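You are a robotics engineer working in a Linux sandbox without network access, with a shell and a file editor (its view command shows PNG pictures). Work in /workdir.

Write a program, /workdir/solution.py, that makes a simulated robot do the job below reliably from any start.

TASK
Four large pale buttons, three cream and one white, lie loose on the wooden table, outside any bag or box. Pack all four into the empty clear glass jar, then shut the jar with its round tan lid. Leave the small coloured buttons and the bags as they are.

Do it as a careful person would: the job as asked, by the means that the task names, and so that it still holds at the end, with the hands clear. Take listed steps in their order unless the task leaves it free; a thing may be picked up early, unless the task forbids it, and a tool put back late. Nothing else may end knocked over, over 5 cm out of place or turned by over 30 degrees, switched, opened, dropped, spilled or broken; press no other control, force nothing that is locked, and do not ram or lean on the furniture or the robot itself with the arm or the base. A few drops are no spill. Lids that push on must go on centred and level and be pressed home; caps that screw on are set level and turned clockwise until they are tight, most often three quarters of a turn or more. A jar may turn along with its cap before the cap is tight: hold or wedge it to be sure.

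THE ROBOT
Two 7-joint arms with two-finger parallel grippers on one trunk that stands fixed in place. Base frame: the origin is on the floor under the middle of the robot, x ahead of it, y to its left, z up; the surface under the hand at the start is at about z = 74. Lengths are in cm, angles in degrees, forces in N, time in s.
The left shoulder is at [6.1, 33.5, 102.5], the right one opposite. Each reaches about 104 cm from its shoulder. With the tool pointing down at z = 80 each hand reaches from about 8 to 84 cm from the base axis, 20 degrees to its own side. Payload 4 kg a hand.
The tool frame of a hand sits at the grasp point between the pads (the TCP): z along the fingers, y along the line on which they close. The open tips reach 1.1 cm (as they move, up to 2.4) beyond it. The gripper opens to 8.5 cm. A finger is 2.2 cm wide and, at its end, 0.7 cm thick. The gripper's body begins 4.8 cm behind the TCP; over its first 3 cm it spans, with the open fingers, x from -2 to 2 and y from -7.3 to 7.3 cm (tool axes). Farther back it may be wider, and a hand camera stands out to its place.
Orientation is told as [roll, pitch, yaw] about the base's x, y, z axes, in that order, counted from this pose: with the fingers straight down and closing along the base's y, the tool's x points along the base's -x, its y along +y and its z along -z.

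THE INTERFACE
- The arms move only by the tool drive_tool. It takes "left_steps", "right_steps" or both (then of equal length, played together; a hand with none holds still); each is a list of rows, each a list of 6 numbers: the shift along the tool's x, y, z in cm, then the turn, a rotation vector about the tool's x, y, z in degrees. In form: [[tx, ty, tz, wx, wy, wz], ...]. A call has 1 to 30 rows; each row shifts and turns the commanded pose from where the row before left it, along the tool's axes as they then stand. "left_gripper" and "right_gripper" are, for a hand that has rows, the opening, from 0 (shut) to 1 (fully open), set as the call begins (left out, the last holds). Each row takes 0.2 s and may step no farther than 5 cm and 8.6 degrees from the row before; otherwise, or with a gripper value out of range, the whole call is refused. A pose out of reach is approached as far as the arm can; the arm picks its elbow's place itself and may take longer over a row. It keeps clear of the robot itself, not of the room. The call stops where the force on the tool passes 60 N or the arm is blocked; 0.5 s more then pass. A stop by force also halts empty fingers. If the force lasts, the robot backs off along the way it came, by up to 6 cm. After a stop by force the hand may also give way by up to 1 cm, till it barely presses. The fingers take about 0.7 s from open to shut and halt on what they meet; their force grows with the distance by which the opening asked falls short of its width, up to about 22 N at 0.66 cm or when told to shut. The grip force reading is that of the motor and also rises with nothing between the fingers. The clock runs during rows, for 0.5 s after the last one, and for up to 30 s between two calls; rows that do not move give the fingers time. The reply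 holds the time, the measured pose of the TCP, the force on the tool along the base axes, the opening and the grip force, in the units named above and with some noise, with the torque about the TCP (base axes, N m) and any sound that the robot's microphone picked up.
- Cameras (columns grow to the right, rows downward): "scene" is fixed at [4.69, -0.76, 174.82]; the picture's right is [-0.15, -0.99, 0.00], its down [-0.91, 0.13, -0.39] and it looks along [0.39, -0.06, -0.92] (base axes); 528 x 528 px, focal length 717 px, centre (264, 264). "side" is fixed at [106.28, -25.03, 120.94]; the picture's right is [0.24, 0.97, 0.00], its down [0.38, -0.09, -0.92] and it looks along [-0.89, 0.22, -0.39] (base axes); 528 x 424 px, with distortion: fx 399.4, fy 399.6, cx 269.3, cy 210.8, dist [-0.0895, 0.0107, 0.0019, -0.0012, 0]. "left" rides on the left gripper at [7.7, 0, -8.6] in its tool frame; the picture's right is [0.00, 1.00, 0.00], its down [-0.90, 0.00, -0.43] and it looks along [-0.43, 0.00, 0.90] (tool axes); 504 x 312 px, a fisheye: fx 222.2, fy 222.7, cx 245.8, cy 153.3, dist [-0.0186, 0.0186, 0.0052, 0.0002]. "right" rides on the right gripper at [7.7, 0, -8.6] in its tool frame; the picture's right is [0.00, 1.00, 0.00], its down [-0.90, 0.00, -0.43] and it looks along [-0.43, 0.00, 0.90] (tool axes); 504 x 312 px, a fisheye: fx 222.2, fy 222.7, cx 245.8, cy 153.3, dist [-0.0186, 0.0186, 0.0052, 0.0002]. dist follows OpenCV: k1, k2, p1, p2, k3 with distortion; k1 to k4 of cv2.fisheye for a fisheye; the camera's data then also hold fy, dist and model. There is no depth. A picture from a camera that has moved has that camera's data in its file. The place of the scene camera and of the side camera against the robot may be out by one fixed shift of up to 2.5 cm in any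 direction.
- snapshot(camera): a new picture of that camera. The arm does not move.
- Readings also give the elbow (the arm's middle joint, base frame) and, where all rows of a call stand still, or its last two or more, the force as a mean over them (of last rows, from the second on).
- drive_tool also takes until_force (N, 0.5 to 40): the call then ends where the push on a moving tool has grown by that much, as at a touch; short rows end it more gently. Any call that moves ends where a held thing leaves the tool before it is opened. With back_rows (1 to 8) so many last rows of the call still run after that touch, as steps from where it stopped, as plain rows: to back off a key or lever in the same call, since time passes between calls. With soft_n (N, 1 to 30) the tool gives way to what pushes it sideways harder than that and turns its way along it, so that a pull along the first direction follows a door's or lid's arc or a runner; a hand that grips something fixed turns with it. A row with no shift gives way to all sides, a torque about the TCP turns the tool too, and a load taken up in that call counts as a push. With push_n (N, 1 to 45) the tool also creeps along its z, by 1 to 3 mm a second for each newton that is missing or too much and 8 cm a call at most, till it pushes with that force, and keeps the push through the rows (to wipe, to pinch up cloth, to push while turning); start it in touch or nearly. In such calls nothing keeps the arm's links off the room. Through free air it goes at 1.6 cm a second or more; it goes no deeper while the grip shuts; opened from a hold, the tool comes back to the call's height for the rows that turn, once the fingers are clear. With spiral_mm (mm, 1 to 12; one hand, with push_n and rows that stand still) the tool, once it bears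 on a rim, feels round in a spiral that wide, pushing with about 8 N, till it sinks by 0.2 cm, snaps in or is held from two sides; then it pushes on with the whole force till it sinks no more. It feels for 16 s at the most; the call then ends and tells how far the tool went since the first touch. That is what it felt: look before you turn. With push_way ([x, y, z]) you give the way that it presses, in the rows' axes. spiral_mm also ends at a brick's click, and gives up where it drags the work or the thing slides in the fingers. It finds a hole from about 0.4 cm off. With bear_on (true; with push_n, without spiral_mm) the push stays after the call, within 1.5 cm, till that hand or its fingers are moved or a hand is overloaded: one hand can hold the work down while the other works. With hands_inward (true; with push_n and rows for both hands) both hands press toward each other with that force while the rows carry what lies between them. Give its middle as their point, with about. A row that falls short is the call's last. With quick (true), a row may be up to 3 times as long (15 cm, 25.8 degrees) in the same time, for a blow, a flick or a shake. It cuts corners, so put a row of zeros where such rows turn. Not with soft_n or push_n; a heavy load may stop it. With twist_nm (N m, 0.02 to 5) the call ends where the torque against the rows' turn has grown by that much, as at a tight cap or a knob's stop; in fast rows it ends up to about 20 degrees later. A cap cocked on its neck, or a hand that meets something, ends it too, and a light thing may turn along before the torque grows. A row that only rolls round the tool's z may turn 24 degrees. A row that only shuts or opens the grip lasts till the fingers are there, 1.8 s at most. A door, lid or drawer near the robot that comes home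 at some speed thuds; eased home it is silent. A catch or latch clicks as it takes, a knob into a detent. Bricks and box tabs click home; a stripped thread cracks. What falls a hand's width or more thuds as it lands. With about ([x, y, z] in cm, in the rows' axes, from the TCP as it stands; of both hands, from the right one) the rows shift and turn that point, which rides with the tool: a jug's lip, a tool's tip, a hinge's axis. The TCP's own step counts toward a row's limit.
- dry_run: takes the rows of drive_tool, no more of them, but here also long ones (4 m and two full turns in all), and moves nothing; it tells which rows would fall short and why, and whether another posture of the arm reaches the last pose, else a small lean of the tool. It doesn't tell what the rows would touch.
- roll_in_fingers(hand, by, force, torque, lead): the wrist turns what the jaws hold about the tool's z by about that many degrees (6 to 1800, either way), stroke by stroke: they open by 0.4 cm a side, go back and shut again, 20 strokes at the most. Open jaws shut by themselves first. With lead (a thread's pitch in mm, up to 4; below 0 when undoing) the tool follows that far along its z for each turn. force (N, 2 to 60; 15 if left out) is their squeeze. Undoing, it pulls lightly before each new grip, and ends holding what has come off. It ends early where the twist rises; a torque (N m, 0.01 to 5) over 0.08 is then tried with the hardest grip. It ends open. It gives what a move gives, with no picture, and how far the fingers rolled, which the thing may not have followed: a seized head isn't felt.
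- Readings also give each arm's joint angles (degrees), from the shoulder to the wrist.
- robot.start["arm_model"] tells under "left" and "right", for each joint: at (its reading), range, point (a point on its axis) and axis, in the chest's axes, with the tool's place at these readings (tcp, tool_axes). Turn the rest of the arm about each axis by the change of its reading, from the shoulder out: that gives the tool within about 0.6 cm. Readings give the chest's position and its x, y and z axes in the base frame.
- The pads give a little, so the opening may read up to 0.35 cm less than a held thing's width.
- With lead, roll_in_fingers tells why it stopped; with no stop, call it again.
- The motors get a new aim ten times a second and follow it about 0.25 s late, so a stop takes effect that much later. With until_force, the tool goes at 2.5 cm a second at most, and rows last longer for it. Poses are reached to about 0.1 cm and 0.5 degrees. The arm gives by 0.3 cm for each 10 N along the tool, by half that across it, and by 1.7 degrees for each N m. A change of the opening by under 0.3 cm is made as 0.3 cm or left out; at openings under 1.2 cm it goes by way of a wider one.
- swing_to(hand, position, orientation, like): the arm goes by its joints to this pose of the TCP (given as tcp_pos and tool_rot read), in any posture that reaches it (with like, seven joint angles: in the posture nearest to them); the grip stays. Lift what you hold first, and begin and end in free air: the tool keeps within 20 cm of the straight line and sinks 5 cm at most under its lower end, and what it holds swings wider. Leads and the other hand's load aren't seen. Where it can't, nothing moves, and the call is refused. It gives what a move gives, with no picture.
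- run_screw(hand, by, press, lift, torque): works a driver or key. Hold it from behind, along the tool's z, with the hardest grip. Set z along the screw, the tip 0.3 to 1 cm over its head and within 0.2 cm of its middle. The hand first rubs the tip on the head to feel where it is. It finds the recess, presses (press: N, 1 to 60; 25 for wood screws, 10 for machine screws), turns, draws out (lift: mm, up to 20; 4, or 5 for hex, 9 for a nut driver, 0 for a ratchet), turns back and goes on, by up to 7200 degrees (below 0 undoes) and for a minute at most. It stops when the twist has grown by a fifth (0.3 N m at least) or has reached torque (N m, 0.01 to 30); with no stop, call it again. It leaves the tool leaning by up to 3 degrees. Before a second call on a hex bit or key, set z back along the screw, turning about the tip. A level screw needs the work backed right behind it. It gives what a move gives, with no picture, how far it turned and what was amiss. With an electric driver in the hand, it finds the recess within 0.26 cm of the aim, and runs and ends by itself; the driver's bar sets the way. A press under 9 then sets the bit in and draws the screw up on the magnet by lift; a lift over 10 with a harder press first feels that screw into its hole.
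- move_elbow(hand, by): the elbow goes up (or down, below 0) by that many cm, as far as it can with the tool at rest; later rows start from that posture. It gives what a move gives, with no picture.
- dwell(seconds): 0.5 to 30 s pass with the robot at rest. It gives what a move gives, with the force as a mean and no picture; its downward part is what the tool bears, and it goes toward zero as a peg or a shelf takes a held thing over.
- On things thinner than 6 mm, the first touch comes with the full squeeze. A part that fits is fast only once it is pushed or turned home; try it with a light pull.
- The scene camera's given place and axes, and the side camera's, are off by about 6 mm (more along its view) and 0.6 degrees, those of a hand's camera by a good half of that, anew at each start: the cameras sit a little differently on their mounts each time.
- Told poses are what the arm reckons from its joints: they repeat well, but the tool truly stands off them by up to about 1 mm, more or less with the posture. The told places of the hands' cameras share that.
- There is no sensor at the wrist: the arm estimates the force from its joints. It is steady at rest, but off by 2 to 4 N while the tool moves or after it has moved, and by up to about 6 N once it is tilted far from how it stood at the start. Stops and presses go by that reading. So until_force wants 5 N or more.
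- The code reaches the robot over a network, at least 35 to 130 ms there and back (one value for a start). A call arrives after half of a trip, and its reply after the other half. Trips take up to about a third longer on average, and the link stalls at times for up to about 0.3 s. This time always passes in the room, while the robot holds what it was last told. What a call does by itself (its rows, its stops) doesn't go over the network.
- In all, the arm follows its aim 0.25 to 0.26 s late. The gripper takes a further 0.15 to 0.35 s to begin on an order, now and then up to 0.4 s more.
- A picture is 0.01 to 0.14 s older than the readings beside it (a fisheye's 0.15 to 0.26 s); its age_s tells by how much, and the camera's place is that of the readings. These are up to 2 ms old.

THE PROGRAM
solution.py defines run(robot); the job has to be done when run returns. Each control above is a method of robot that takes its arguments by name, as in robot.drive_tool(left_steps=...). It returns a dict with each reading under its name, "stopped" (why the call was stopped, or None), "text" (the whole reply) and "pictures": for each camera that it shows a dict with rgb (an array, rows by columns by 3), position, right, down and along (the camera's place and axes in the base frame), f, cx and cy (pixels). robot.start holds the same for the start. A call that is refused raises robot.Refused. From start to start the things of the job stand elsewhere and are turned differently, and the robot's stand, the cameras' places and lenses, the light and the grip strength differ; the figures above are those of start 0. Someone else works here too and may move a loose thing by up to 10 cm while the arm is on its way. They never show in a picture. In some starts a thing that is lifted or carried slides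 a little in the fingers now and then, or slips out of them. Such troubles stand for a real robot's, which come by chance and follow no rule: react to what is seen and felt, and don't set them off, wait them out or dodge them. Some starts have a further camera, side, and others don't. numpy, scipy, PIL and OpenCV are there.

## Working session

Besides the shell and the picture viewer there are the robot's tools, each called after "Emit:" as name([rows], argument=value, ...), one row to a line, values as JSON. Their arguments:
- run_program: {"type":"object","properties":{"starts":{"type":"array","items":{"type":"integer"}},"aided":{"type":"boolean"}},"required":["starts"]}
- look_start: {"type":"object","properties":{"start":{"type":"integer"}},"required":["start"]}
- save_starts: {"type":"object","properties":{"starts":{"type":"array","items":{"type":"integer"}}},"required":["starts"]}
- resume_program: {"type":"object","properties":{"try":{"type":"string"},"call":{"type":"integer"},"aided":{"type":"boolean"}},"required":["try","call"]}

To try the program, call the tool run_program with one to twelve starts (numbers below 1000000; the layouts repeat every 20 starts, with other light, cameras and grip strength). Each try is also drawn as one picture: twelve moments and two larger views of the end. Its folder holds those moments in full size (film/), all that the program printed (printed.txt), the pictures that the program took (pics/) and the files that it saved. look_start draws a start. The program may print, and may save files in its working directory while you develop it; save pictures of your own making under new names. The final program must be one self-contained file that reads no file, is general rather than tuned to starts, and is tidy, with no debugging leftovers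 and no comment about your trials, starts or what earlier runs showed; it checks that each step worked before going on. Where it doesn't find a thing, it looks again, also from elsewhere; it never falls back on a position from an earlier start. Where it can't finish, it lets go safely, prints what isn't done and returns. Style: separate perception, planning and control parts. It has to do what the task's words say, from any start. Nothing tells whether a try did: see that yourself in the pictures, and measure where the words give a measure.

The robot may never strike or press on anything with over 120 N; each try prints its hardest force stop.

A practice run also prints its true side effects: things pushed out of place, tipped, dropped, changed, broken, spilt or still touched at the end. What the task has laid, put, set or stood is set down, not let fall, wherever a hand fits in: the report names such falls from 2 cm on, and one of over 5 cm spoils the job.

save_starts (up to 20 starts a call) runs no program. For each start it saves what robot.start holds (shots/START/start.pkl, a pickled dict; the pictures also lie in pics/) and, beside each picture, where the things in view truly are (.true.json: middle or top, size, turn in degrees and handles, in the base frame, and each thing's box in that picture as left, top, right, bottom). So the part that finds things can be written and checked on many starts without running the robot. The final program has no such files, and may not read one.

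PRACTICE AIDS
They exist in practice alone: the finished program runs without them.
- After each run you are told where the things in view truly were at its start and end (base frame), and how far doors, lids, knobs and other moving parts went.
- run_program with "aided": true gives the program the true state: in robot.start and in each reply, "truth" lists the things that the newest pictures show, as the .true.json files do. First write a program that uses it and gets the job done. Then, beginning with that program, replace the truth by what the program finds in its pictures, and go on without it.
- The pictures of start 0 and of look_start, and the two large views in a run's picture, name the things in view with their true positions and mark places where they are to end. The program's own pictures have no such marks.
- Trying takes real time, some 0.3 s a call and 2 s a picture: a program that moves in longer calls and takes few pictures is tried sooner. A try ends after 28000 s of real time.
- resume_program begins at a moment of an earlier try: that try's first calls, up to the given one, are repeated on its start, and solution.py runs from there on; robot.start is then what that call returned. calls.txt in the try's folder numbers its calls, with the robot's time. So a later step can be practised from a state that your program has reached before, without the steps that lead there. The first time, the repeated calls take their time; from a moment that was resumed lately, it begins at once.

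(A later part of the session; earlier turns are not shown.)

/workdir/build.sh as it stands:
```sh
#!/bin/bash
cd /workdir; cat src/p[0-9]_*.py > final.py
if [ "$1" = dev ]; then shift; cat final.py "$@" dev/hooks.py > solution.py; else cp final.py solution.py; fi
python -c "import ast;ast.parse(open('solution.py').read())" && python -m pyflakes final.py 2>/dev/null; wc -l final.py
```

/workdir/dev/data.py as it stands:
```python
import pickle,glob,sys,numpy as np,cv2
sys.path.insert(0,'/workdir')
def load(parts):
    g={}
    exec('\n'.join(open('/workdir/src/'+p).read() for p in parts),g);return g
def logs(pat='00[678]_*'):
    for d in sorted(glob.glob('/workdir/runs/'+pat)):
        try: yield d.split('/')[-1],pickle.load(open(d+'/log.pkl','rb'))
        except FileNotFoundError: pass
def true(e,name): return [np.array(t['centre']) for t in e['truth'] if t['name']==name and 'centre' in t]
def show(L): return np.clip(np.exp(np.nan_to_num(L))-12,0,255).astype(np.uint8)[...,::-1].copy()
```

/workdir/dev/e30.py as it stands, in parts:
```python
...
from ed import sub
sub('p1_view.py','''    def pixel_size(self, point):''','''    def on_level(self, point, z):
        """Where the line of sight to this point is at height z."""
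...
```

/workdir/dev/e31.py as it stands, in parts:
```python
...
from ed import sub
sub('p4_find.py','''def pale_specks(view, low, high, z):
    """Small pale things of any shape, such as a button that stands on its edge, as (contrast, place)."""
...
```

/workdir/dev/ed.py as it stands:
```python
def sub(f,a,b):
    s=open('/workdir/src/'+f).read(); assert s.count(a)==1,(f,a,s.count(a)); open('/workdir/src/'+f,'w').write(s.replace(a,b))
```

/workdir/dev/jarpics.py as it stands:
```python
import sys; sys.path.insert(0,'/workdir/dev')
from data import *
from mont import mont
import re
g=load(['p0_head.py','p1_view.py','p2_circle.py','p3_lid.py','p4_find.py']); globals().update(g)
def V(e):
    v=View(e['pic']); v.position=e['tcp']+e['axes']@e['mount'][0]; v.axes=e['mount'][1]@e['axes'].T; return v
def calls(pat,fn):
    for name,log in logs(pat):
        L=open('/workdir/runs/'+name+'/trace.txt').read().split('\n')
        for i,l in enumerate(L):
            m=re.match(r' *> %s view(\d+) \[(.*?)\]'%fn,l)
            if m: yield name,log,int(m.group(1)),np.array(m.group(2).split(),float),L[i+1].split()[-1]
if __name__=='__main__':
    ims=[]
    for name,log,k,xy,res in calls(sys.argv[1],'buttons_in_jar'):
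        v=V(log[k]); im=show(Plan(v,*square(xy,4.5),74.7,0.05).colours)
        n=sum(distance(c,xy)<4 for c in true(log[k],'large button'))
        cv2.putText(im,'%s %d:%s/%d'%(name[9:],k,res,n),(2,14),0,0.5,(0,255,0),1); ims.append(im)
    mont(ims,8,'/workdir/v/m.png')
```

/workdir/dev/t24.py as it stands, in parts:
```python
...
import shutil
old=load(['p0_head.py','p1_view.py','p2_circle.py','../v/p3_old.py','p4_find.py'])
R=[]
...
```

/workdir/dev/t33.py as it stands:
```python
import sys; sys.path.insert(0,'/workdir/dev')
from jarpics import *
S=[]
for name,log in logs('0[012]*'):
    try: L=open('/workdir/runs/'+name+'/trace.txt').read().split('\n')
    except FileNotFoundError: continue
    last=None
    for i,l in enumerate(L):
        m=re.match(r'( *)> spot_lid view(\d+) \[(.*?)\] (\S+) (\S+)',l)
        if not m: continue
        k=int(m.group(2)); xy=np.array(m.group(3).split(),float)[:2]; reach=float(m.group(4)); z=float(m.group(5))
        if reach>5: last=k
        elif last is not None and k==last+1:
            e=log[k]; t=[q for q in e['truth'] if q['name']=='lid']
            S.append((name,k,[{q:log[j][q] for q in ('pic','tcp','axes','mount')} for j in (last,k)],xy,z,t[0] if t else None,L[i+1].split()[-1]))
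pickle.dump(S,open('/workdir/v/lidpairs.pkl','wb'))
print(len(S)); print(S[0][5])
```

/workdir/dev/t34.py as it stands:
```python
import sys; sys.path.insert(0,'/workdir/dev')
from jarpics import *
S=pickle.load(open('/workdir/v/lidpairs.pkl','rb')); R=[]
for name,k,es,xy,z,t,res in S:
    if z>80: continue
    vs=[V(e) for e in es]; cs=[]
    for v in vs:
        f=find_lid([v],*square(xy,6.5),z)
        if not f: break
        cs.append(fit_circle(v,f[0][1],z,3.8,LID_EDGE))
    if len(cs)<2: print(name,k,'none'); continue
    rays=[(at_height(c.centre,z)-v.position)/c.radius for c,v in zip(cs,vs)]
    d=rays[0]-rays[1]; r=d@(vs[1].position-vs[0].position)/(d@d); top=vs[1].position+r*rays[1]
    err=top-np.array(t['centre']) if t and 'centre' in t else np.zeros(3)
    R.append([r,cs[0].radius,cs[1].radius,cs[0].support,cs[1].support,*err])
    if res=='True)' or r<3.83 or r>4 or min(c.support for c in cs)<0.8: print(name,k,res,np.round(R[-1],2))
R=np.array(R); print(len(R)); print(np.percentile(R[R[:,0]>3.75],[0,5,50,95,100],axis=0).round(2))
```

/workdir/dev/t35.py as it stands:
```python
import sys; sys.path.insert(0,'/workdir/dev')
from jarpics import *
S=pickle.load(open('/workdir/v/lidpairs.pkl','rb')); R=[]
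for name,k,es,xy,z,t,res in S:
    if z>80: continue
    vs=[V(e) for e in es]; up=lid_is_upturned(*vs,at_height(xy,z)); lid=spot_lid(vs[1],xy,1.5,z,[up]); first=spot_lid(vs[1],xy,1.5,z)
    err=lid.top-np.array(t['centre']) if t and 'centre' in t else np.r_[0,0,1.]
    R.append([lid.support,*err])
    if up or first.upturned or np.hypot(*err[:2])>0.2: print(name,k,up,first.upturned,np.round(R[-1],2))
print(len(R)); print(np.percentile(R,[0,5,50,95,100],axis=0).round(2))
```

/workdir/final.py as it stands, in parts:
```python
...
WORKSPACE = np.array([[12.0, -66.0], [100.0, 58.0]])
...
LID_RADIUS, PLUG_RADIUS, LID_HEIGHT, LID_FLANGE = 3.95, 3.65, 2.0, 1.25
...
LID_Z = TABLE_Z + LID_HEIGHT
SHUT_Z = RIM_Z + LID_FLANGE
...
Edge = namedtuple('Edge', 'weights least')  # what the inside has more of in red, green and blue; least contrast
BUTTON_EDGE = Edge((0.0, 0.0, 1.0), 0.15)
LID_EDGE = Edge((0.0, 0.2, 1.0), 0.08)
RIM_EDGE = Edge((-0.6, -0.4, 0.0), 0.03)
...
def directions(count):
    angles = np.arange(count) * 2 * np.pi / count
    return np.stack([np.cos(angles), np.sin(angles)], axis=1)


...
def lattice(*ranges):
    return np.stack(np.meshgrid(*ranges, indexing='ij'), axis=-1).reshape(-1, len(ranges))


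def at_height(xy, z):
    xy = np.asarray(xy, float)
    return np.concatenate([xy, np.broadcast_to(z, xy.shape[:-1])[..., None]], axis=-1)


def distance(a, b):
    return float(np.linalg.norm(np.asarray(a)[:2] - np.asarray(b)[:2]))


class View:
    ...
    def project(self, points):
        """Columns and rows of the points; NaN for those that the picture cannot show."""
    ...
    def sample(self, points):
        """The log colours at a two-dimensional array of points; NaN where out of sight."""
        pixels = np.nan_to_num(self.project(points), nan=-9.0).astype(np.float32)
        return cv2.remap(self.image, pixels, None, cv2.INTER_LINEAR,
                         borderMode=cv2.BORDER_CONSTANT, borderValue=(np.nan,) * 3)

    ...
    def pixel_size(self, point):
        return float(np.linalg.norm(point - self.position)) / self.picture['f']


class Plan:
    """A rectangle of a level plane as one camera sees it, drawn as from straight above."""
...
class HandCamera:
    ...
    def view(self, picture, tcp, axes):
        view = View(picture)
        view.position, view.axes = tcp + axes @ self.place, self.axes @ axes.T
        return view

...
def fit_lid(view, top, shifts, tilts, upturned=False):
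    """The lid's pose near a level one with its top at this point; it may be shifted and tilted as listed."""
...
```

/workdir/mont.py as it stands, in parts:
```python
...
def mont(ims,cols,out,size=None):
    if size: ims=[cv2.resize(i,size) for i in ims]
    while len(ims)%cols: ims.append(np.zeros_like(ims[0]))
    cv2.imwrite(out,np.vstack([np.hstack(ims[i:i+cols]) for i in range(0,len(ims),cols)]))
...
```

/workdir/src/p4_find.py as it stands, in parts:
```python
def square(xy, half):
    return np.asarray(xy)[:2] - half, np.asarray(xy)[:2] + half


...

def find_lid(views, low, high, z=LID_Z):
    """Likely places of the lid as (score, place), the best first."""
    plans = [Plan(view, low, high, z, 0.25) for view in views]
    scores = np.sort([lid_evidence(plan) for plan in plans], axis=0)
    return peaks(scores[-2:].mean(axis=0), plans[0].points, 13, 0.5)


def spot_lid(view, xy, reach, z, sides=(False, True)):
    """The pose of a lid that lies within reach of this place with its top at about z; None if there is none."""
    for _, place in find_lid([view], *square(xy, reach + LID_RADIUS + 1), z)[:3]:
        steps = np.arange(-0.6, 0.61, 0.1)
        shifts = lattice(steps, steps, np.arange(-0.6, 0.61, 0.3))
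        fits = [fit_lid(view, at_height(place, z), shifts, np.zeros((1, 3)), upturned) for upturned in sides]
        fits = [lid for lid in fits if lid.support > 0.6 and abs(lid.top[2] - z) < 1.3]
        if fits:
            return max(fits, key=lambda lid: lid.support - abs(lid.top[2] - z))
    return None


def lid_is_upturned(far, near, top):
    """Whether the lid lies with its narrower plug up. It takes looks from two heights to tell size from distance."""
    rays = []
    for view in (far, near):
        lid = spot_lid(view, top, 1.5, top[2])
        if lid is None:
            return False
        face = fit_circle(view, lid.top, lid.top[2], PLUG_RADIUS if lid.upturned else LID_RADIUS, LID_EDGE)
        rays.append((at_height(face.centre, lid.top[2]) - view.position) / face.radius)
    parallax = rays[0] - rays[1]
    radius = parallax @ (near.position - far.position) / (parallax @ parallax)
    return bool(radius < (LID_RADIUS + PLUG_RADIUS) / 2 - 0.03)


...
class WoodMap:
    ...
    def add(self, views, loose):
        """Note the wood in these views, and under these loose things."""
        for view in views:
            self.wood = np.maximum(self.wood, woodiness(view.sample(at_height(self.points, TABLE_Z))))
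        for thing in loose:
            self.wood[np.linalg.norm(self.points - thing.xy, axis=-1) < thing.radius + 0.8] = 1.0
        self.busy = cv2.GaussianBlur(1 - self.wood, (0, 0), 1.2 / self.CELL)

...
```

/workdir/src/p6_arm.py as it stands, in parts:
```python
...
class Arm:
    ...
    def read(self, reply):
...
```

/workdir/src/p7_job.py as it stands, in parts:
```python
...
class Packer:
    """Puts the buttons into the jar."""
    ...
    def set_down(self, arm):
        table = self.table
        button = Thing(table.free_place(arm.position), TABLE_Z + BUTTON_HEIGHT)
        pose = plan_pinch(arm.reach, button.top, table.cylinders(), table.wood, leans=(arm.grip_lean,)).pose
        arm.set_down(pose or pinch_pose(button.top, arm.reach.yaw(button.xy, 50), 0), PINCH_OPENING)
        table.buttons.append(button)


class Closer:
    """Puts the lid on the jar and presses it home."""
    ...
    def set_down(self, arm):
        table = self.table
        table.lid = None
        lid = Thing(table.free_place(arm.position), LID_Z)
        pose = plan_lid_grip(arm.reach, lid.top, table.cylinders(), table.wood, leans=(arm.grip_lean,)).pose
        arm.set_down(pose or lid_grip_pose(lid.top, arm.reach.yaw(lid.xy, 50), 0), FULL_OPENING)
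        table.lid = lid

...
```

View /workdir/v/m.png

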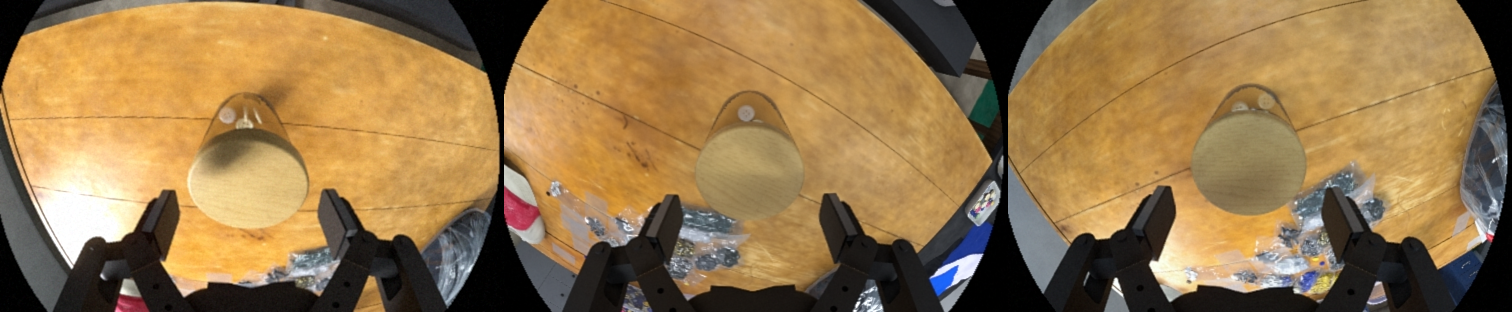

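```bash
cd /workdir; cat > dev/t37.py <<'E'
import sys; sys.path.insert(0,'/workdir/dev')
import jarpics
from jarpics import *
G=jarpics.g
onjar=[];ontab=[];surv=[];empty=[];seen=set()
for name,log in logs('0[12][0-9]_*'):
    try: L=open('/workdir/runs/'+name+'/trace.txt').read().split('\n')
    except FileNotFoundError: continue
    if name in('022_start32','022_start40','021_start32'): continue
    n=0
    for i,l in enumerate(L):
        m=re.match(r'( *)> spot_lid view(\d+) \[(.*?)\] (\S+) (\S+)',l)
        if m and ('None' not in L[i+1] or name=='022_start48'):
            (onjar if float(m.group(5))>80 else ontab).append((V(log[int(m.group(2))]),np.array(m.group(3).split(),float)[:2] if 'None' in L[i+1] else np.array(re.search(r'\[(.*?)\]',L[i+1]).group(1).split(),float)[:2]))
        m=re.match(r'( *)> buttons_in_jar view(\d+) \[(.*?)\]',l)
        if m and n<1: n+=1; empty.append((V(log[int(m.group(2))]),np.array(m.group(3).split(),float)))
    s=name.split('start')[1]
    if s not in seen and len(log)>7 and all(e['tag']=='Arm.sweep' for e in log[:6]):
        t=[c for e in log[:6] for c in true(e,'lid')]
        if t:
            seen.add(s); es=[dict(e,mount=next((x['mount'] for x in log[6:] if x['cam']==e['cam']),e['mount'])) for e in log[:6]]
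            surv.append(([V(e) for e in es],t[0][:2]))
def ev(views,xy,z,box):
    plans=[Plan(v,*box,z,0.25) for v in views]; sc=np.sort([G['lid_evidence'](p) for p in plans],axis=0)[-2:].mean(axis=0)
    d=np.linalg.norm(plans[0].points-xy,axis=-1); return sc[d<1.2].max(),sc[d>3].max()
for w in ((0,0.2,1),(-0.5,0.2,1),(-1,0.5,1),(-1.2,0.7,0.8)):
    G['LID_EDGE']=Edge(w,0.08); print(w)
    for nm,S,z in (('onjar',onjar,SHUT_Z),('ontab',ontab,LID_Z),('empty',empty,SHUT_Z)):
        A=np.array([ev([v],xy,z,square(xy,17)) for v,xy in S]); print('  ',nm,len(A),'at',np.percentile(A[:,0],[0,5,50,100]).round(2),'else',np.percentile(A[:,1],[50,95,100]).round(2))
    A=np.array([ev(vs,xy,LID_Z,WORKSPACE) for vs,xy in surv[::2]]); print('   survey',len(A),'at',np.percentile(A[:,0],[0,5,50]).round(2),'else',np.percentile(A[:,1],[50,95,100]).round(2))
E
time python3 dev/t37.py
```

```text
(0, 0.2, 1)
   onjar 48 at [0.46 0.64 0.9  0.98] else [0.45 0.59 0.67]
   ontab 96 at [0.77 0.96 0.99 1.  ] else [0.43 0.58 0.7 ]
   empty 45 at [-0.11 -0.02  0.    0.16] else [0.43 0.62 0.77]
   survey 22 at [0.99 1.   1.  ] else [0.68 0.8  0.82]
(-0.5, 0.2, 1)
   onjar 48 at [0.5  0.54 0.91 0.98] else [0.38 0.53 0.62]
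   ontab 96 at [0.77 0.96 0.99 1.  ] else [0.35 0.54 0.68]
   empty 45 at [-0.11 -0.08  0.    0.15] else [0.37 0.53 0.56]
   survey 22 at [0.99 0.99 0.99] else [0.64 0.78 0.8 ]
(-1, 0.5, 1)
   onjar 48 at [0.45 0.51 0.93 0.98] else [0.34 0.51 0.58]
   ontab 96 at [0.78 0.97 0.99 1.  ] else [0.33 0.55 0.69]
   empty 45 at [-0.09 -0.06  0.    0.15] else [0.31 0.48 0.52]
   survey 22 at [0.99 0.99 0.99] else [0.64 0.79 0.8 ]
(-1.2, 0.7, 0.8)
   onjar 48 at [0.41 0.49 0.92 0.98] else [0.29 0.47 0.55]
   ontab 96 at [0.76 0.96 0.99 1.  ] else [0.28 0.51 0.62]
   empty 45 at [-0.07 -0.03  0.    0.15] else [0.26 0.36 0.42]
   survey 22 at [0.98 0.98 0.99] else [0.59 0.73 0.74]
real	1m24.090s
user	1m16.352s
sys	0m20.052s
```

```bash
cd /workdir; python3 - <<'E'
import sys; sys.path.insert(0,'/workdir/dev')
from ed import sub
sub('p2_circle.py','LID_EDGE = Edge((0.0, 0.2, 1.0), 0.08)','LID_EDGE = Edge((-0.3, 0.2, 1.0), 0.08)')
sub('p4_find.py','''def find_lid(views, low, high, z=LID_Z):''','''def find_lid(views, low, high, z=LID_Z, least=0.5):''')
sub('p4_find.py','''plans[0].points, 13, 0.5)''','''plans[0].points, 13, least)''')
sub('p4_find.py','''    for _, place in find_lid([view], *square(xy, reach + LID_RADIUS + 1), z)[:3]:
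''','''    sightings = find_lid([view], *square(xy, reach + LID_RADIUS + 1), z, 0.3)
    for place in [place for score, place in sightings if score > 0.5 or distance(place, xy) < 1.5][:4]:
''')
E
sed -i '/^for w in/,$d' dev/t37.py; cat >> dev/t37.py <<'E'
steps=np.arange(-0.6,0.61,0.1); shifts=lattice(steps,steps,np.arange(-0.6,0.61,0.3))
for nm,S,z in (('onjar',onjar,SHUT_Z),('ontab',ontab,LID_Z),('empty',empty,SHUT_Z)):
    ok=0;F=[]
    for v,xy in S:
        lid=spot_lid(v,xy,12,z); ok+= lid is not None and distance(lid.top,xy)<1
        for s,p in find_lid([v],*square(xy,17),z):
            if distance(p,xy)>2:
                F+= [(f.support,abs(f.top[2]-z),s) for f in (fit_lid(v,at_height(p,z),shifts,np.zeros((1,3)),u) for u in (False,True))]
    print(nm,len(S),ok,len(F),np.round(sorted(F)[::-1][:5],2).tolist())
E
python3 dev/t37.py; python3 dev/t35.py
```

```text
onjar 48 47 30 [[0.68, 0.32, 0.53], [0.64, 0.68, 0.54], [0.62, 0.33, 0.52], [0.6, 0.24, 0.6], [0.59, 0.15, 0.54]]
ontab 96 96 58 [[0.58, 0.3, 0.5], [0.54, 0.01, 0.56], [0.51, 0.22, 0.56], [0.51, 0.05, 0.55], [0.49, 0.72, 0.53]]
empty 45 0 26 [[0.67, 0.37, 0.63], [0.61, 0.75, 0.53], [0.61, 0.39, 0.63], [0.59, 0.46, 0.77], [0.59, 0.3, 0.5]]
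012_start1 8 True True [0.99 0.   0.   1.  ]
017_start1 8 True True [0.97 0.   0.   1.  ]
020_start29 15 False False [ 0.97 -0.03  0.25  0.85]
51
[[ 0.78 -0.16 -0.13  0.73]
 [ 0.78 -0.12 -0.07  0.82]
 [ 0.96 -0.03  0.01  0.91]
 [ 1.    0.07  0.13  1.  ]
 [ 1.    0.08  0.25  1.03]]Traceback (most recent call last):
  File "<stdin>", line 3, in <module>
  File "/workdir/dev/ed.py", line 2, in sub
    s=open('/workdir/src/'+f).read(); assert s.count(a)==1,(f,a,s.count(a)); open('/workdir/src/'+f,'w').write(s.replace(a,b))
                                             ^^^^^^^^^^^^^
AssertionError: ('p2_circle.py', 'LID_EDGE = Edge((0.0, 0.2, 1.0), 0.08)', 0)
```

```bash
cd /workdir; grep -n "^LID_EDGE" src/p*.py; python3 - <<'E'
import sys; sys.path.insert(0,'/workdir/dev')
from ed import sub
sub('p1_view.py','LID_EDGE = Edge((0.0, 0.2, 1.0), 0.08)','LID_EDGE = Edge((-0.3, 0.2, 1.0), 0.08)')
sub('p4_find.py','''def find_lid(views, low, high, z=LID_Z):''','''def find_lid(views, low, high, z=LID_Z, least=0.5):''')
sub('p4_find.py','''plans[0].points, 13, 0.5)''','''plans[0].points, 13, least)''')
s=open('/workdir/src/p4_find.py').read()
a=s.index("    for _, place in find_lid([view], *square(xy, reach"); b=s.index("def lid_is_upturned")
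s=s[:a]+'''    steps = np.arange(-0.6, 0.61, 0.1)
    shifts = lattice(steps, steps, np.arange(-0.6, 0.61, 0.3))
    for score, place in find_lid([view], *square(xy, reach + LID_RADIUS + 1), z, 0.3):
        expected = distance(place, xy) < 1.5
        if expected or score > 0.5:
            fits = [fit_lid(view, at_height(place, z), shifts, np.zeros((1, 3)), upturned) for upturned in sides]
            fits = [lid for lid in fits if lid.support > (0.6 if expected else 0.72) and abs(lid.top[2] - z) < 1.3]
            if fits:
                return max(fits, key=lambda lid: lid.support - abs(lid.top[2] - z))
    return None


'''+s[b:]
open('/workdir/src/p4_find.py','w').write(s)
E
python3 dev/t37.py; python3 dev/t35.py; python3 dev/t34.py | tail -12
```

```text
src/p1_view.py:9:LID_EDGE = Edge((0.0, 0.2, 1.0), 0.08)
onjar 48 48 12 [[0.66, 0.57, 0.53], [0.61, 0.13, 0.53], [0.6, 0.24, 0.55], [0.56, 0.01, 0.55], [0.54, 0.6, 0.55]]
ontab 96 96 32 [[0.54, 0.01, 0.55], [0.51, 0.05, 0.54], [0.49, 0.72, 0.5], [0.48, 0.48, 0.54], [0.45, 0.13, 0.53]]
empty 45 0 14 [[0.62, 0.24, 0.58], [0.61, 0.39, 0.53], [0.6, 0.46, 0.67], [0.57, 0.31, 0.58], [0.55, 0.3, 0.53]]
012_start1 8 True True [0.99 0.   0.   1.  ]
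017_start1 8 True True [0.97 0.   0.   1.  ]
020_start29 15 False False [ 0.97 -0.03  0.25  0.85]
51
[[ 0.78 -0.16 -0.13  0.73]
 [ 0.78 -0.12 -0.07  0.82]
 [ 0.96 -0.03  0.01  0.91]
 [ 1.    0.07  0.13  1.  ]
 [ 1.    0.08  0.25  1.03]]
012_start1 8 True) [3.6  3.66 3.73 0.97 0.88 0.   0.   0.  ]
017_start1 8 True) [3.9  3.82 3.73 0.92 0.88 0.   0.   0.  ]
022_start32 94 True) [ 3.94  3.91  3.87  1.    1.    0.03 -0.02  0.77]
022_start40 27 True) [3.98 3.93 3.88 1.   1.   0.08 0.04 0.69]
51
[[ 3.9   3.82  3.73  0.92  0.88 -0.22 -0.12  0.  ]
 [ 3.93  3.91  3.87  1.    0.96 -0.12 -0.07  0.7 ]
 [ 3.95  3.93  3.9   1.    1.    0.01 -0.    0.84]
 [ 3.98  3.95  3.94  1.    1.    0.08  0.13  1.02]
 [ 3.99  3.96  3.96  1.    1.    0.09  0.25  1.06]]
```

```bash
cd /workdir; sed -i 's/LID_EDGE = Edge((-0.3, 0.2, 1.0), 0.08)/LID_EDGE = Edge((0.0, 0.2, 1.0), 0.08)/' src/p1_view.py; python3 dev/t37.py; cat > dev/flip.py <<'E'

# ---- development only: turn the lid over once on purpose, and leave it on the table or on the jar
def _skip(self): self.table.packed = 4; self.table.buttons = []
Packer.run = _skip
_state = {'n': 0}
_pick, _deliver = Closer.pick, Closer.deliver
def _pick2(self, arm, pose, far):
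    r = _pick(self, arm, pose, far)
    if r is not None and _state['n'] == 0:
        _state['n'] = 1; return r._replace(upturned=True)
    if r is not None: print('picked by', arm.side, 'upturned', r.upturned)
    return r
def _deliver2(self, arm):
    if _state['n'] == 1:
        _state['n'] = 2
        if int(self.table.jar[0]) % 3:
            print('left on the table'); return self.set_down(arm)
        print('left on the jar')
    return _deliver(self, arm)
Closer.pick, Closer.deliver = _pick2, _deliver2
E
./build.sh dev dev/flip.py
```

```text
onjar 48 48 30 [[0.68, 0.32, 0.53], [0.64, 0.68, 0.54], [0.62, 0.33, 0.52], [0.6, 0.24, 0.6], [0.59, 0.15, 0.54]]
ontab 96 96 58 [[0.58, 0.3, 0.5], [0.54, 0.01, 0.56], [0.51, 0.22, 0.56], [0.51, 0.05, 0.55], [0.49, 0.72, 0.53]]
empty 45 0 26 [[0.67, 0.37, 0.63], [0.61, 0.75, 0.53], [0.61, 0.39, 0.63], [0.59, 0.46, 0.77], [0.59, 0.3, 0.5]]
1442 final.py
```

Emit:
run_program(starts=[32,40,41,42,43,45,46,48], aided=true)

```text
start 32: the program ran to its end; ended at 237 s after 110 calls; force stops 0; side effects: none; picture: runs/023_start32/film.png
truly, at the start (base frame, cm): large button middle [64.7, -12.0, 74.2], turned -85.0 degrees; glass storage jar middle [41.7, -11.6, 80.6], turned -67.0 degrees; large button middle [44.4, -32.8, 74.2], turned 132.0 degrees; large button middle [48.7, -1.7, 74.2], turned -120.0 degrees; large button middle [36.9, 34.5, 74.2], turned -151.0 degrees; lid middle [45.0, -23.0, 75.0], turned 90.0 degrees
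truly, at the end (base frame, cm): large button middle [64.7, -12.0, 74.2], turned -85.0 degrees; glass storage jar middle [43.4, -3.9, 80.6], turned -66.0 degrees; large button middle [44.4, -32.8, 74.2], turned 132.0 degrees; large button middle [48.7, -1.7, 74.2], turned -120.0 degrees; large button middle [36.9, 34.5, 74.2], turned -151.0 degrees; sack of offcuts middle [71.0, 52.8, 85.4], turned 90.0 degrees
left on the table
picked by left upturned True
The buttons are in the jar and its lid is pressed home.

start 40: the program ran to its end; ended at 227 s after 108 calls; force stops 0; side effects: none; picture: runs/023_start40/film.png
truly, at the start (base frame, cm): large button middle [58.7, -20.2, 74.2], turned 89.0 degrees; glass storage jar middle [24.8, 4.7, 80.6], turned 65.0 degrees; large button middle [27.1, -3.9, 74.2], turned -175.0 degrees; large button middle [48.0, 8.8, 74.2], turned -97.0 degrees; large button middle [39.1, -3.9, 74.2], turned -153.0 degrees; lid middle [40.0, -23.0, 75.0], turned 90.0 degrees; bag of safety pins middle [60.6, 10.5, 74.7], turned 90.0 degrees; bag of white labels middle [62.9, 11.2, 75.1], turned 90.0 degrees
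truly, at the end (base frame, cm): large button middle [58.7, -20.2, 74.2], turned 89.0 degrees; glass storage jar middle [24.7, 4.8, 80.6], turned 65.0 degrees; large button middle [27.1, -3.9, 74.2], turned -175.0 degrees; large button middle [48.0, 8.8, 74.2], turned -97.0 degrees; large button middle [39.1, -3.9, 74.2], turned -153.0 degrees; sack of offcuts middle [66.0, 52.8, 85.4], turned 90.0 degrees; sorting tray middle [29.0, 74.5, 75.2], turned 90.0 degrees
left on the jar
picked by left upturned True
The buttons are in the jar and its lid is pressed home.

start 41: the program ran to its end; ended at 1103 s after 765 calls; force stops 0; side effects: none; picture: runs/023_start41/film.png
truly, at the start (base frame, cm): large button middle [57.7, -10.5, 74.2], turned -87.0 degrees; glass storage jar middle [42.6, -0.9, 80.6], turned -60.0 degrees; large button middle [23.0, -1.7, 74.2], turned -138.0 degrees; large button middle [33.8, -12.7, 74.2], turned 148.0 degrees; large button middle [35.7, 14.3, 74.2], turned -19.0 degrees; bag of safety pins middle [60.6, 10.6, 74.7], turned 90.0 degrees; bag of white labels middle [62.9, 11.3, 75.1], turned 90.0 degrees; bag of olive buttons middle [68.2, 17.2, 74.7], turned 90.0 degrees; lid middle [40.0, -23.0, 75.0], turned 90.0 degrees; bag of black cord ends middle [66.5, 2.1, 74.7], turned 90.0 degrees; bag of brass rings middle [69.3, 8.7, 74.8], turned 90.0 degrees; bag of slate buttons middle [69.2, 13.8, 75.0], turned 90.0 degrees; bag of trouser hooks middle [70.4, 5.6, 75.0], turned 90.0 degrees
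truly, at the end (base frame, cm): large button middle [57.7, -10.5, 74.2], turned -87.0 degrees; glass storage jar middle [42.6, -1.0, 80.6], turned -60.0 degrees; large button middle [23.0, -1.7, 74.2], turned -138.0 degrees; large button middle [33.8, -12.7, 74.2], turned 148.0 degrees; large button middle [35.7, 14.3, 74.2], turned -19.0 degrees; sack of offcuts middle [66.0, 52.8, 85.4], turned 90.0 degrees; large button middle [30.9, 71.3, 75.3], turned 136.0 degrees; large button middle [28.6, 70.6, 75.0], turned 143.0 degrees; large button middle [31.4, 73.9, 75.3], turned 134.0 degrees; large button middle [29.3, 74.9, 75.3], turned 133.0 degrees; large button middle [27.1, 73.5, 75.3], turned 153.0 degrees; large button middle [25.8, 72.0, 74.6], turned 157.0 degrees; sorting tray middle [29.0, 74.5, 75.2], turned 90.0 degrees
left on the jar
picked by left upturned False
picked by left upturned False
picked by left upturned False
picked by left upturned False
picked by left upturned False
picked by left upturned False
picked by left upturned False
picked by left upturned False
picked by left upturned False
picked by left upturned False
picked by left upturned False
picked by left upturned False
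picked by left upturned False
picked by left upturned False
picked by left upturned False
picked by left upturned False
picked by left upturned False
picked by left upturned False
picked by left upturned False
picked by left upturned False
picked by left upturned False
picked by left upturned False
picked by left upturned False
picked by left upturned False
picked by left upturned False
picked by left upturned False
picked by left upturned False
picked by left upturned False
picked by left upturned False
Not done: the buttons are in the jar, but the lid could not be pressed home.

start 42: the program ran to its end; ended at 226 s after 112 calls; force stops 0; side effects: none; picture: runs/023_start42/film.png
truly, at the start (base frame, cm): large button middle [54.8, -10.1, 74.2], turned 104.0 degrees; glass storage jar middle [48.7, 1.6, 80.6], turned -143.0 degrees; large button middle [24.7, 2.3, 74.2], turned 98.0 degrees; large button middle [21.6, 8.7, 74.2], turned -118.0 degrees; large button middle [25.4, 25.9, 74.2], turned -105.0 degrees; lid middle [40.0, -23.0, 75.0], turned 90.0 degrees
truly, at the end (base frame, cm): large button middle [54.8, -10.1, 74.2], turned 104.0 degrees; glass storage jar middle [48.7, 1.7, 80.6], turned -143.0 degrees; large button middle [24.7, 2.3, 74.2], turned 98.0 degrees; large button middle [21.6, 8.7, 74.2], turned -118.0 degrees; large button middle [25.4, 25.9, 74.2], turned -105.0 degrees; sack of offcuts middle [66.0, 52.8, 85.4], turned 90.0 degrees; sorting tray middle [29.0, 74.5, 75.2], turned 90.0 degrees
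left on the jar
picked by left upturned True
The buttons are in the jar and its lid is pressed home.

start 43: the program ran to its end; ended at 252 s after 126 calls; force stops 0; side effects: none; picture: runs/023_start43/film.png
truly, at the start (base frame, cm): large button middle [59.7, -22.2, 74.2], turned 85.0 degrees; glass storage jar middle [34.8, 3.7, 80.6], turned 86.0 degrees; large button middle [42.1, 8.7, 74.2], turned 3.0 degrees; large button middle [47.1, 16.7, 74.2], turned 163.0 degrees; large button middle [28.9, 37.3, 74.2], turned 109.0 degrees; lid middle [40.0, -13.0, 75.0], turned 90.0 degrees; bag of safety pins middle [60.6, 20.6, 74.7], turned 90.0 degrees; bag of white labels middle [62.9, 21.3, 75.1], turned 90.0 degrees
truly, at the end (base frame, cm): large button middle [59.7, -22.2, 74.2], turned 85.0 degrees; glass storage jar middle [34.8, 3.7, 80.6], turned 86.0 degrees; large button middle [42.1, 8.7, 74.2], turned 3.0 degrees; large button middle [47.1, 16.7, 74.2], turned 163.0 degrees; large button middle [28.9, 37.3, 74.2], turned 109.0 degrees; sack of offcuts middle [66.0, 62.8, 85.4], turned 90.0 degrees
left on the table
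picked by left upturned False
picked by left upturned True
The buttons are in the jar and its lid is pressed home.

start 45: the program ran to its end; ended at 291 s after 150 calls; force stops 0; side effects: none; picture: runs/023_start45/film.png
truly, at the start (base frame, cm): large button middle [57.9, -18.3, 74.2], turned 61.0 degrees; glass storage jar middle [53.0, -7.9, 80.6], turned -92.0 degrees; large button middle [40.1, -31.7, 74.2], turned -10.0 degrees; large button middle [40.0, 31.8, 74.2], turned 37.0 degrees; large button middle [52.5, -0.9, 74.2], turned -3.0 degrees; lid middle [40.0, -23.0, 75.0], turned 90.0 degrees; bag of a few white buttons middle [73.1, -18.4, 74.3], turned 90.0 degrees
truly, at the end (base frame, cm): large button middle [57.9, -18.3, 74.2], turned 61.0 degrees; glass storage jar middle [53.0, -7.9, 80.6], turned -92.0 degrees; large button middle [40.1, -31.7, 74.2], turned -10.0 degrees; large button middle [40.0, 31.8, 74.2], turned 37.0 degrees; large button middle [52.5, -0.9, 74.2], turned -3.0 degrees; sack of offcuts middle [66.0, 52.8, 85.4], turned 90.0 degrees; sorting tray middle [29.0, 74.5, 75.2], turned 90.0 degrees
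left on the table
picked by left upturned False
picked by left upturned False
picked by left upturned True
The buttons are in the jar and its lid is pressed home.

start 46: the program ran to its end; ended at 219 s after 100 calls; force stops 0; side effects: none; picture: runs/023_start46/film.png
truly, at the start (base frame, cm): large button middle [70.3, -21.0, 74.2], turned 63.0 degrees; glass storage jar middle [32.6, 9.3, 80.6], turned -28.0 degrees; large button middle [54.4, -21.7, 74.2], turned 0.0 degrees; large button middle [32.9, 35.9, 74.2], turned -43.0 degrees; large button middle [51.7, 25.2, 74.2], turned -81.0 degrees
truly, at the end (base frame, cm): large button middle [70.3, -21.0, 74.2], turned 63.0 degrees; glass storage jar middle [32.6, 9.4, 80.6], turned -28.0 degrees; large button middle [54.4, -21.7, 74.2], turned 0.0 degrees; large button middle [32.9, 35.9, 74.2], turned -43.0 degrees; large button middle [51.7, 25.2, 74.2], turned -81.0 degrees; sack of offcuts middle [71.0, 57.8, 85.4], turned 90.0 degrees
left on the table
picked by left upturned True
The buttons are in the jar and its lid is pressed home.

start 48: the program ran to its end; ended at 407 s after 247 calls; force stops 0; side effects: jar/cap is still touched; picture: runs/023_start48/film.png
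truly, at the start (base frame, cm): large button middle [76.4, -30.0, 74.2], turned -54.0 degrees; glass storage jar middle [64.3, -1.6, 80.6], turned -8.0 degrees; large button middle [49.7, -34.9, 74.2], turned 120.0 degrees; large button middle [40.9, 17.8, 74.2], turned -84.0 degrees; large button middle [60.3, 33.0, 74.2], turned -113.0 degrees
truly, at the end (base frame, cm): large button middle [76.4, -30.0, 74.2], turned -54.0 degrees; glass storage jar middle [64.3, -1.6, 80.6], turned -8.0 degrees; large button middle [49.7, -34.9, 74.2], turned 120.0 degrees; large button middle [40.9, 17.8, 74.2], turned -84.0 degrees; large button middle [60.3, 33.0, 74.2], turned -113.0 degrees; lid middle [37.9, -9.0, 97.7], turned -131.0 degrees; button middle [49.8, 63.7, 74.9], turned 164.0 degrees; button middle [44.9, 65.2, 74.9], turned 120.0 degrees; large button middle [45.2, 64.5, 74.6], turned 104.0 degrees; large button middle [48.6, 65.5, 75.0], turned 143.0 degrees; large button middle [51.0, 66.3, 75.3], turned 136.0 degrees; large button middle [45.8, 67.0, 74.6], turned 157.0 degrees; large button middle [51.6, 65.6, 74.6], turned 163.0 degrees; large button middle [47.1, 68.5, 75.3], turned 153.0 degrees; large button middle [49.1, 68.5, 74.9], turned 161.0 degrees; button middle [53.1, 67.0, 74.9], turned 93.0 degrees
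left on the table
picked by left upturned False
picked by right upturned False
picked by right upturned True
Not done: row 1 steps farther than a row can; nothing moved.
~~~~~~~^^^^^^^^^^^^^^^^^^^^^^^
  File "solution.py", line 825, in move
    if self.drive(rows[:24], opening, **options):
       ~~~~~~~~~~^^^^^^^^^^^^^^^^^^^^^^^^^^^^^^^
  File "solution.py", line 789, in drive
    reply = self.robot.drive_tool(**options)
  File "solution.py", line 1514, in call
    r = getattr(robot, name)(**k); state['n'] += 1
           ~~~~~~~~~~~~^^
Refused: row 1 steps farther than a row can; nothing moved
```

```bash
cd /workdir; python3 dev/t33.py >/dev/null; cat > dev/t38.py <<'E'
import sys; sys.path.insert(0,'/workdir/dev')
from jarpics import *
ims=[];S=[]
for name,log in logs('023_*'):
    ks=[k for k,e in enumerate(log) if e['tag'].startswith('Closer.pick')]
    for n,k in enumerate(ks[:3]):
        t=[q for q in log[k]['truth'] if q['name']=='lid']
        if not t: continue
        t=t[0]; c=np.array(t['centre']); z=76 if c[2]<80 else SHUT_Z
        es=[{q:log[j][q] for q in ('pic','tcp','axes','mount')} for j in (k-1,k)]; S.append((name,k,es,c,z,n>0))
        if n in (1,) or (n==0 and name[-2:]=='41'):
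            for e in es:
                v=V(e); p=v.project(c+[0,0,1]); s=5.5/v.pixel_size(c+[0,0,1])
                M=np.array([[2*s/250,0,p[0]-s],[0,2*s/250,p[1]-s]])
                im=cv2.warpAffine(e['pic']['rgb'][:,:,::-1].copy(),M,(250,250),flags=cv2.INTER_CUBIC|cv2.WARP_INVERSE_MAP)
                cv2.putText(im,'%s %d %s'%(name[9:],k,lid_is_upturned(V(es[0]),V(es[1]),at_height(c[:2],z))),(2,14),0,0.5,(0,255,0),1); ims.append(im)
pickle.dump(S,open('/workdir/v/flip.pkl','wb')); mont(ims,6,'/workdir/v/m.png')
E
python3 dev/t38.py; n=$(grep -n "> Closer.turn_over" runs/023_start48/trace.txt | tail -1 | cut -d: -f1); sed -n "$n,\$p" runs/023_start48/trace.txt | sed -e 's/l\[[0-9.]*, [-0-9.]*, 7[45]\.[2-9]\] *//g' | cut -c1-150 | head -50
```

```text
  > Closer.turn_over  right
    #241 drive r t398 [64.12, -1.15, 92.71] [-0.1, -0.1, -71.2] F[-0.7, 0.2, -0.4] op7.95 j7 101  
    #242 drive r t403 [37.88, -9.37, 98.02] [0.1, 0.0, -30.4] F[-0.8, -0.7, 0.1] op7.95 j7 154  
    #243 drive r t406 [37.98, -9.35, 98.07] [32.9, 17.4, -25.0] F[-2.0, 1.1, -1.0] op7.95 j7 176  
    #244 drive r t406 [37.9, -9.33, 98.12] [32.8, 17.8, -25.0] F[-1.9, 1.6, -0.3] op7.95 j7 175  
    #245 drive r t407 [37.8, -9.32, 98.21] [32.7, 17.8, -25.0] F[-1.3, 1.2, -0.3] op7.95 j7 175  
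  < Closer.turn_over right
  > Closer.deliver  right
    > Table.visit_jar  right (0)
> Closer.set_down  right
  > Table.free_place  [37.8  -9.32 98.21]
  < Table.free_place [ 50. -14.]
Traceback (most recent call last):
  File "solution.py", line 1434, in run
    closer.run()
    ~~~~~~~~~~^^
  File "solution.py", line 1244, in run
    elif self.next_step():
         ~~~~~~~~~~~~~~^^
  File "solution.py", line 1485, in g
    try: r = f(*a, **k)
             ~^^^^^^^^^
  File "solution.py", line 1286, in next_step
    self.deliver(self.turn_over(arm) if taken.upturned else arm)
    ~~~~~~~~~~~~^^^^^^^^^^^^^^^^^^^^^^^^^^^^^^^^^^^^^^^^^^^^^^^^
  File "solution.py", line 1485, in g
    try: r = f(*a, **k)
             ~^^^^^^^^^
  File "solution.py", line 1461, in _deliver2
    return _deliver(self, arm)
  File "solution.py", line 1353, in deliver
    view = table.visit_jar(arm, (arm.grip_lean,)) if arm.holding and arm.rise() else None
           ~~~~~~~~~~~~~~~^^^^^^^^^^^^^^^^^^^^^^^
  File "solution.py", line 1485, in g
    try: r = f(*a, **k)
             ~^^^^^^^^^
  File "solution.py", line 1027, in visit_jar
    if not arm.travel(overlook(self.jar, RIM_Z, pose.yaw, pose.lean)) and arm.let_slip:
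           ~~~~~~~~~~^^^^^^^^^^^^^^^^^^^^^^^^^^^^^^^^^^^^^^^^^^^^^^^^
  File "solution.py", line 841, in travel
    return (self.rise(max(z - 6, HOVER_Z)) and self.move(across, step, opening)
                                               ~~~~~~~~~^^^^^^^^^^^^^^^^^^^^^^^
  File "solution.py", line 825, in move
    if self.drive(rows[:24], opening, **options):
       ~~~~~~~~~~^^^^^^^^^^^^^^^^^^^^^^^^^^^^^^^
  File "solution.py", line 789, in drive
    reply = self.robot.drive_tool(**options)
  File "solution.py", line 1514, in call
    r = getattr(robot, name)(**k); state['n'] += 1
```

View /workdir/v/m.png

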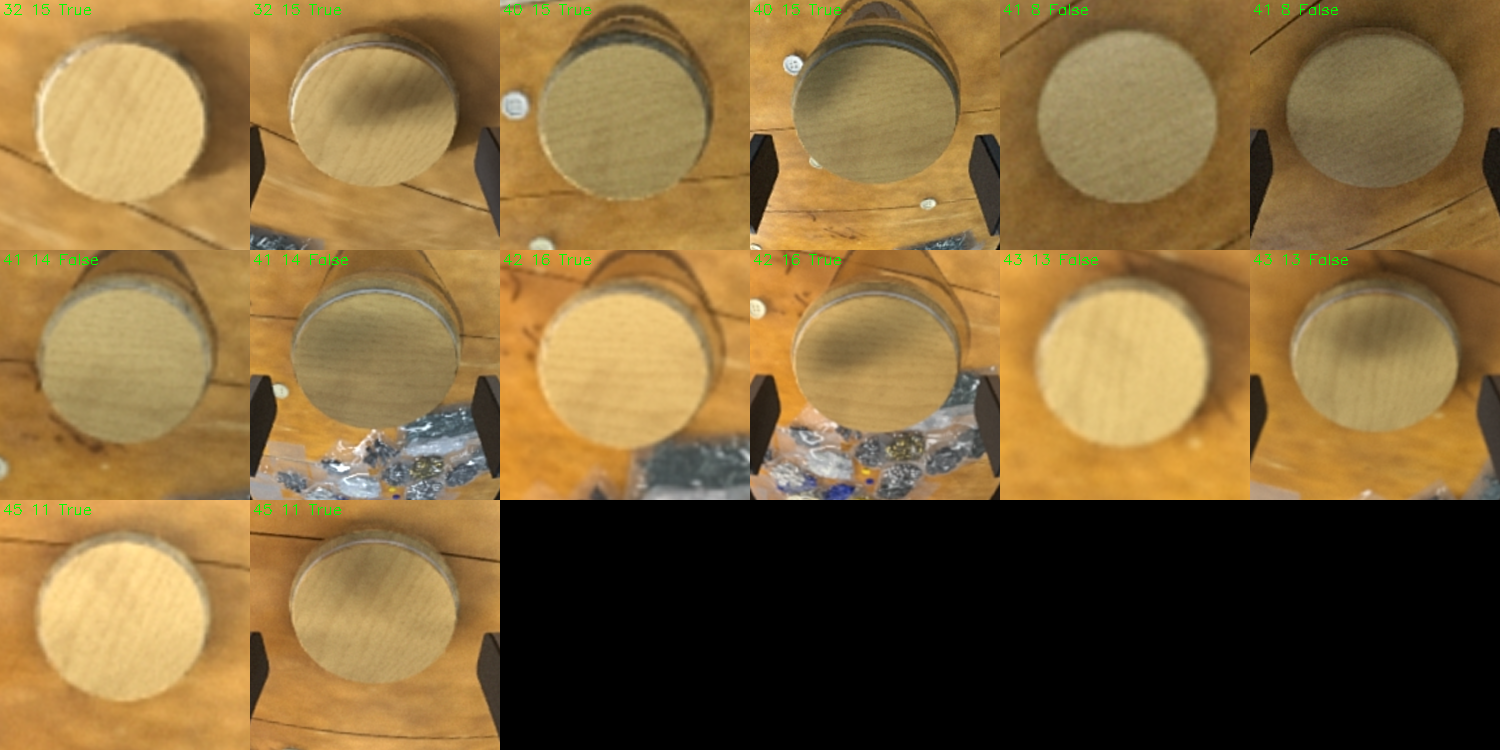

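```bash
cd /workdir; cat > dev/t39.py <<'E'
import sys; sys.path.insert(0,'/workdir/dev')
from jarpics import *
S=[]
for name,log in logs('0[12][0-9]_*'):
    try: L=open('/workdir/runs/'+name+'/trace.txt').read().split('\n')
    except FileNotFoundError: continue
    flips=0; n=0; up=name in('012_start1','017_start1')
    for i,l in enumerate(L):
        if '< Closer.take_over True' in l: up=not up
        m=re.match(r'( *)> spot_lid view(\d+) \[(.*?)\] (\S+) (\S+)',l)
        if not m or 'None' in L[i+1]: continue
        k=int(m.group(2)); z=float(m.group(5)); e=log[k]
        if e['tcp'][2]-z>6 or (S and S[-1][:2]==(name,k)): continue
        n+=1
        if n>6: break
        xy=np.array(re.search(r'\[(.*?)\]',L[i+1]).group(1).split(),float)[:2]
        S.append((name,k,{q:e[q] for q in ('pic','tcp','axes','mount')},at_height(xy,z),up))
pickle.dump(S,open('/workdir/v/near.pkl','wb')); print(len(S),sum(s[-1] for s in S))
E
python3 dev/t39.py; cat > dev/t40.py <<'E'
import sys; sys.path.insert(0,'/workdir/dev')
from jarpics import *
S=pickle.load(open('/workdir/v/near.pkl','rb'))
def seal(view, top, rmax=4.4):
    ways = directions(72); toward=view.position[:2]-top[:2]
    ways = ways[ways @ toward > 0.6*np.linalg.norm(toward)]
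    radii=np.arange(3.0,rmax+0.25,0.03)
    c = view.sample(at_height(top[:2] + ways[:, None] * radii[:, None], top[2]))
    grey = gaussian_filter1d(c[..., 2]-c[..., 0],1.5,axis=1)
    ridge = grey[:, 8:-8] - np.maximum(grey[:, :-16], grey[:, 16:])
    return np.median(np.nan_to_num(ridge).max(axis=1))
R=[]
for name,k,e,top,up in S:
    R.append((up,top[2]>80,seal(V(e),top),seal(V(e),top,4.8)))
R=np.array(R,float)
for u in (0,1):
    for j in (0,1):
        A=R[(R[:,0]==u)&(R[:,1]==j)]; print('up',u,'jar',j,len(A),np.percentile(A[:,2:],[0,10,50,90,100],axis=0).round(2).T.tolist())
E
python3 dev/t40.py
```

```text
144 37
up 0 jar 0 55 [[0.01, 0.01, 0.02, 0.03, 0.03], [0.01, 0.01, 0.02, 0.03, 0.04]]
up 0 jar 1 52 [[0.01, 0.01, 0.02, 0.03, 0.04], [0.02, 0.02, 0.03, 0.04, 0.06]]
up 1 jar 0 7 [[0.21, 0.21, 0.23, 0.27, 0.29], [0.21, 0.21, 0.23, 0.27, 0.29]]
up 1 jar 1 30 [[0.23, 0.26, 0.3, 0.32, 0.34], [0.23, 0.26, 0.3, 0.32, 0.34]]
```

```bash
cd /workdir; tail -12 runs/023_start48/calls.txt | cut -c1-200; ls runs/023_start48/pics | tail -4; python3 - <<'E'
import glob,re
for d in sorted(glob.glob('/workdir/runs/023_*')):
    L=open(d+'/trace.txt').read().split('\n')
    for i,l in enumerate(L):
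        if '> Closer.turn_over' in l:
            B=[x for x in L[i:i+9] if ' drive ' in x]
            print(d[-2:],l.split()[-1],[ (re.search(r'drive (\w)',b).group(1),re.search(r'j7 (\S+)',b).group(1)) for b in B[:6]], re.search(r'\[.*?\]',B[2]).group(0))
E
```

```text
234 388.8 s snapshot
235 390.1 s drive_tool
236 391.1 s drive_tool
237 392.1 s drive_tool
238 393.0 s drive_tool
239 395.4 s drive_tool
240 397.1 s drive_tool
241 398.2 s drive_tool
242 402.8 s drive_tool
243 405.7 s drive_tool
244 406.4 s drive_tool
245 407.2 s drive_tool
270_right.json
270_right.png
272_right.json
272_right.png
32 right [('r', '104'), ('r', '102'), ('r', '150'), ('l', '18'), ('l', '14'), ('l', '73')] [54.11, -9.52, 98.08]
32 left [('l', '99'), ('l', '93'), ('l', '131'), ('r', '30'), ('r', '27'), ('r', '80')] [53.97, -6.53, 98.03]
40 right [('r', '104'), ('r', '102'), ('r', '150'), ('l', '30'), ('l', '31'), ('l', '119')] [54.04, -9.44, 98.14]
40 left [('l', '118'), ('l', '105'), ('l', '165'), ('r', '30'), ('r', '27'), ('r', '80')] [54.0, -6.54, 98.22]
41 right [('r', '104'), ('r', '102'), ('r', '151'), ('l', '30'), ('l', '30'), ('l', '119')] [54.04, -9.46, 98.11]
42 right [('r', '111'), ('r', '95'), ('r', '154'), ('l', '15'), ('l', '14'), ('l', '141')] [38.02, -9.53, 98.09]
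42 left [('l', '111'), ('l', '84'), ('l', '141'), ('r', '32'), ('r', '27'), ('r', '115')] [38.06, -6.44, 98.15]
43 right [('r', '102'), ('r', '102'), ('r', '150'), ('l', '28'), ('l', '27'), ('l', '115')] [53.98, -9.48, 98.02]
43 left [('l', '112'), ('l', '101'), ('l', '157'), ('r', '30'), ('r', '28'), ('r', '81')] [54.03, -6.5, 98.11]
45 right [('r', '105'), ('r', '91'), ('r', '148'), ('l', '15'), ('l', '14'), ('l', '140')] [38.0, -9.49, 98.11]
45 left [('l', '118'), ('l', '86'), ('l', '151'), ('r', '31'), ('r', '25'), ('r', '108')] [38.03, -6.48, 98.05]
46 right [('r', '104'), ('r', '102'), ('r', '151'), ('l', '17'), ('l', '15'), ('l', '73')] [54.0, -9.51, 98.17]
46 left [('l', '104'), ('l', '93'), ('l', '132'), ('r', '30'), ('r', '28'), ('r', '81')] [54.01, -6.48, 98.15]
48 right [('r', '110'), ('r', '93'), ('r', '154'), ('l', '15'), ('l', '14'), ('l', '140')] [38.09, -9.51, 98.17]
48 right [('r', '101'), ('r', '154'), ('r', '176'), ('r', '175'), ('r', '175')] [37.98, -9.35, 98.07]
```

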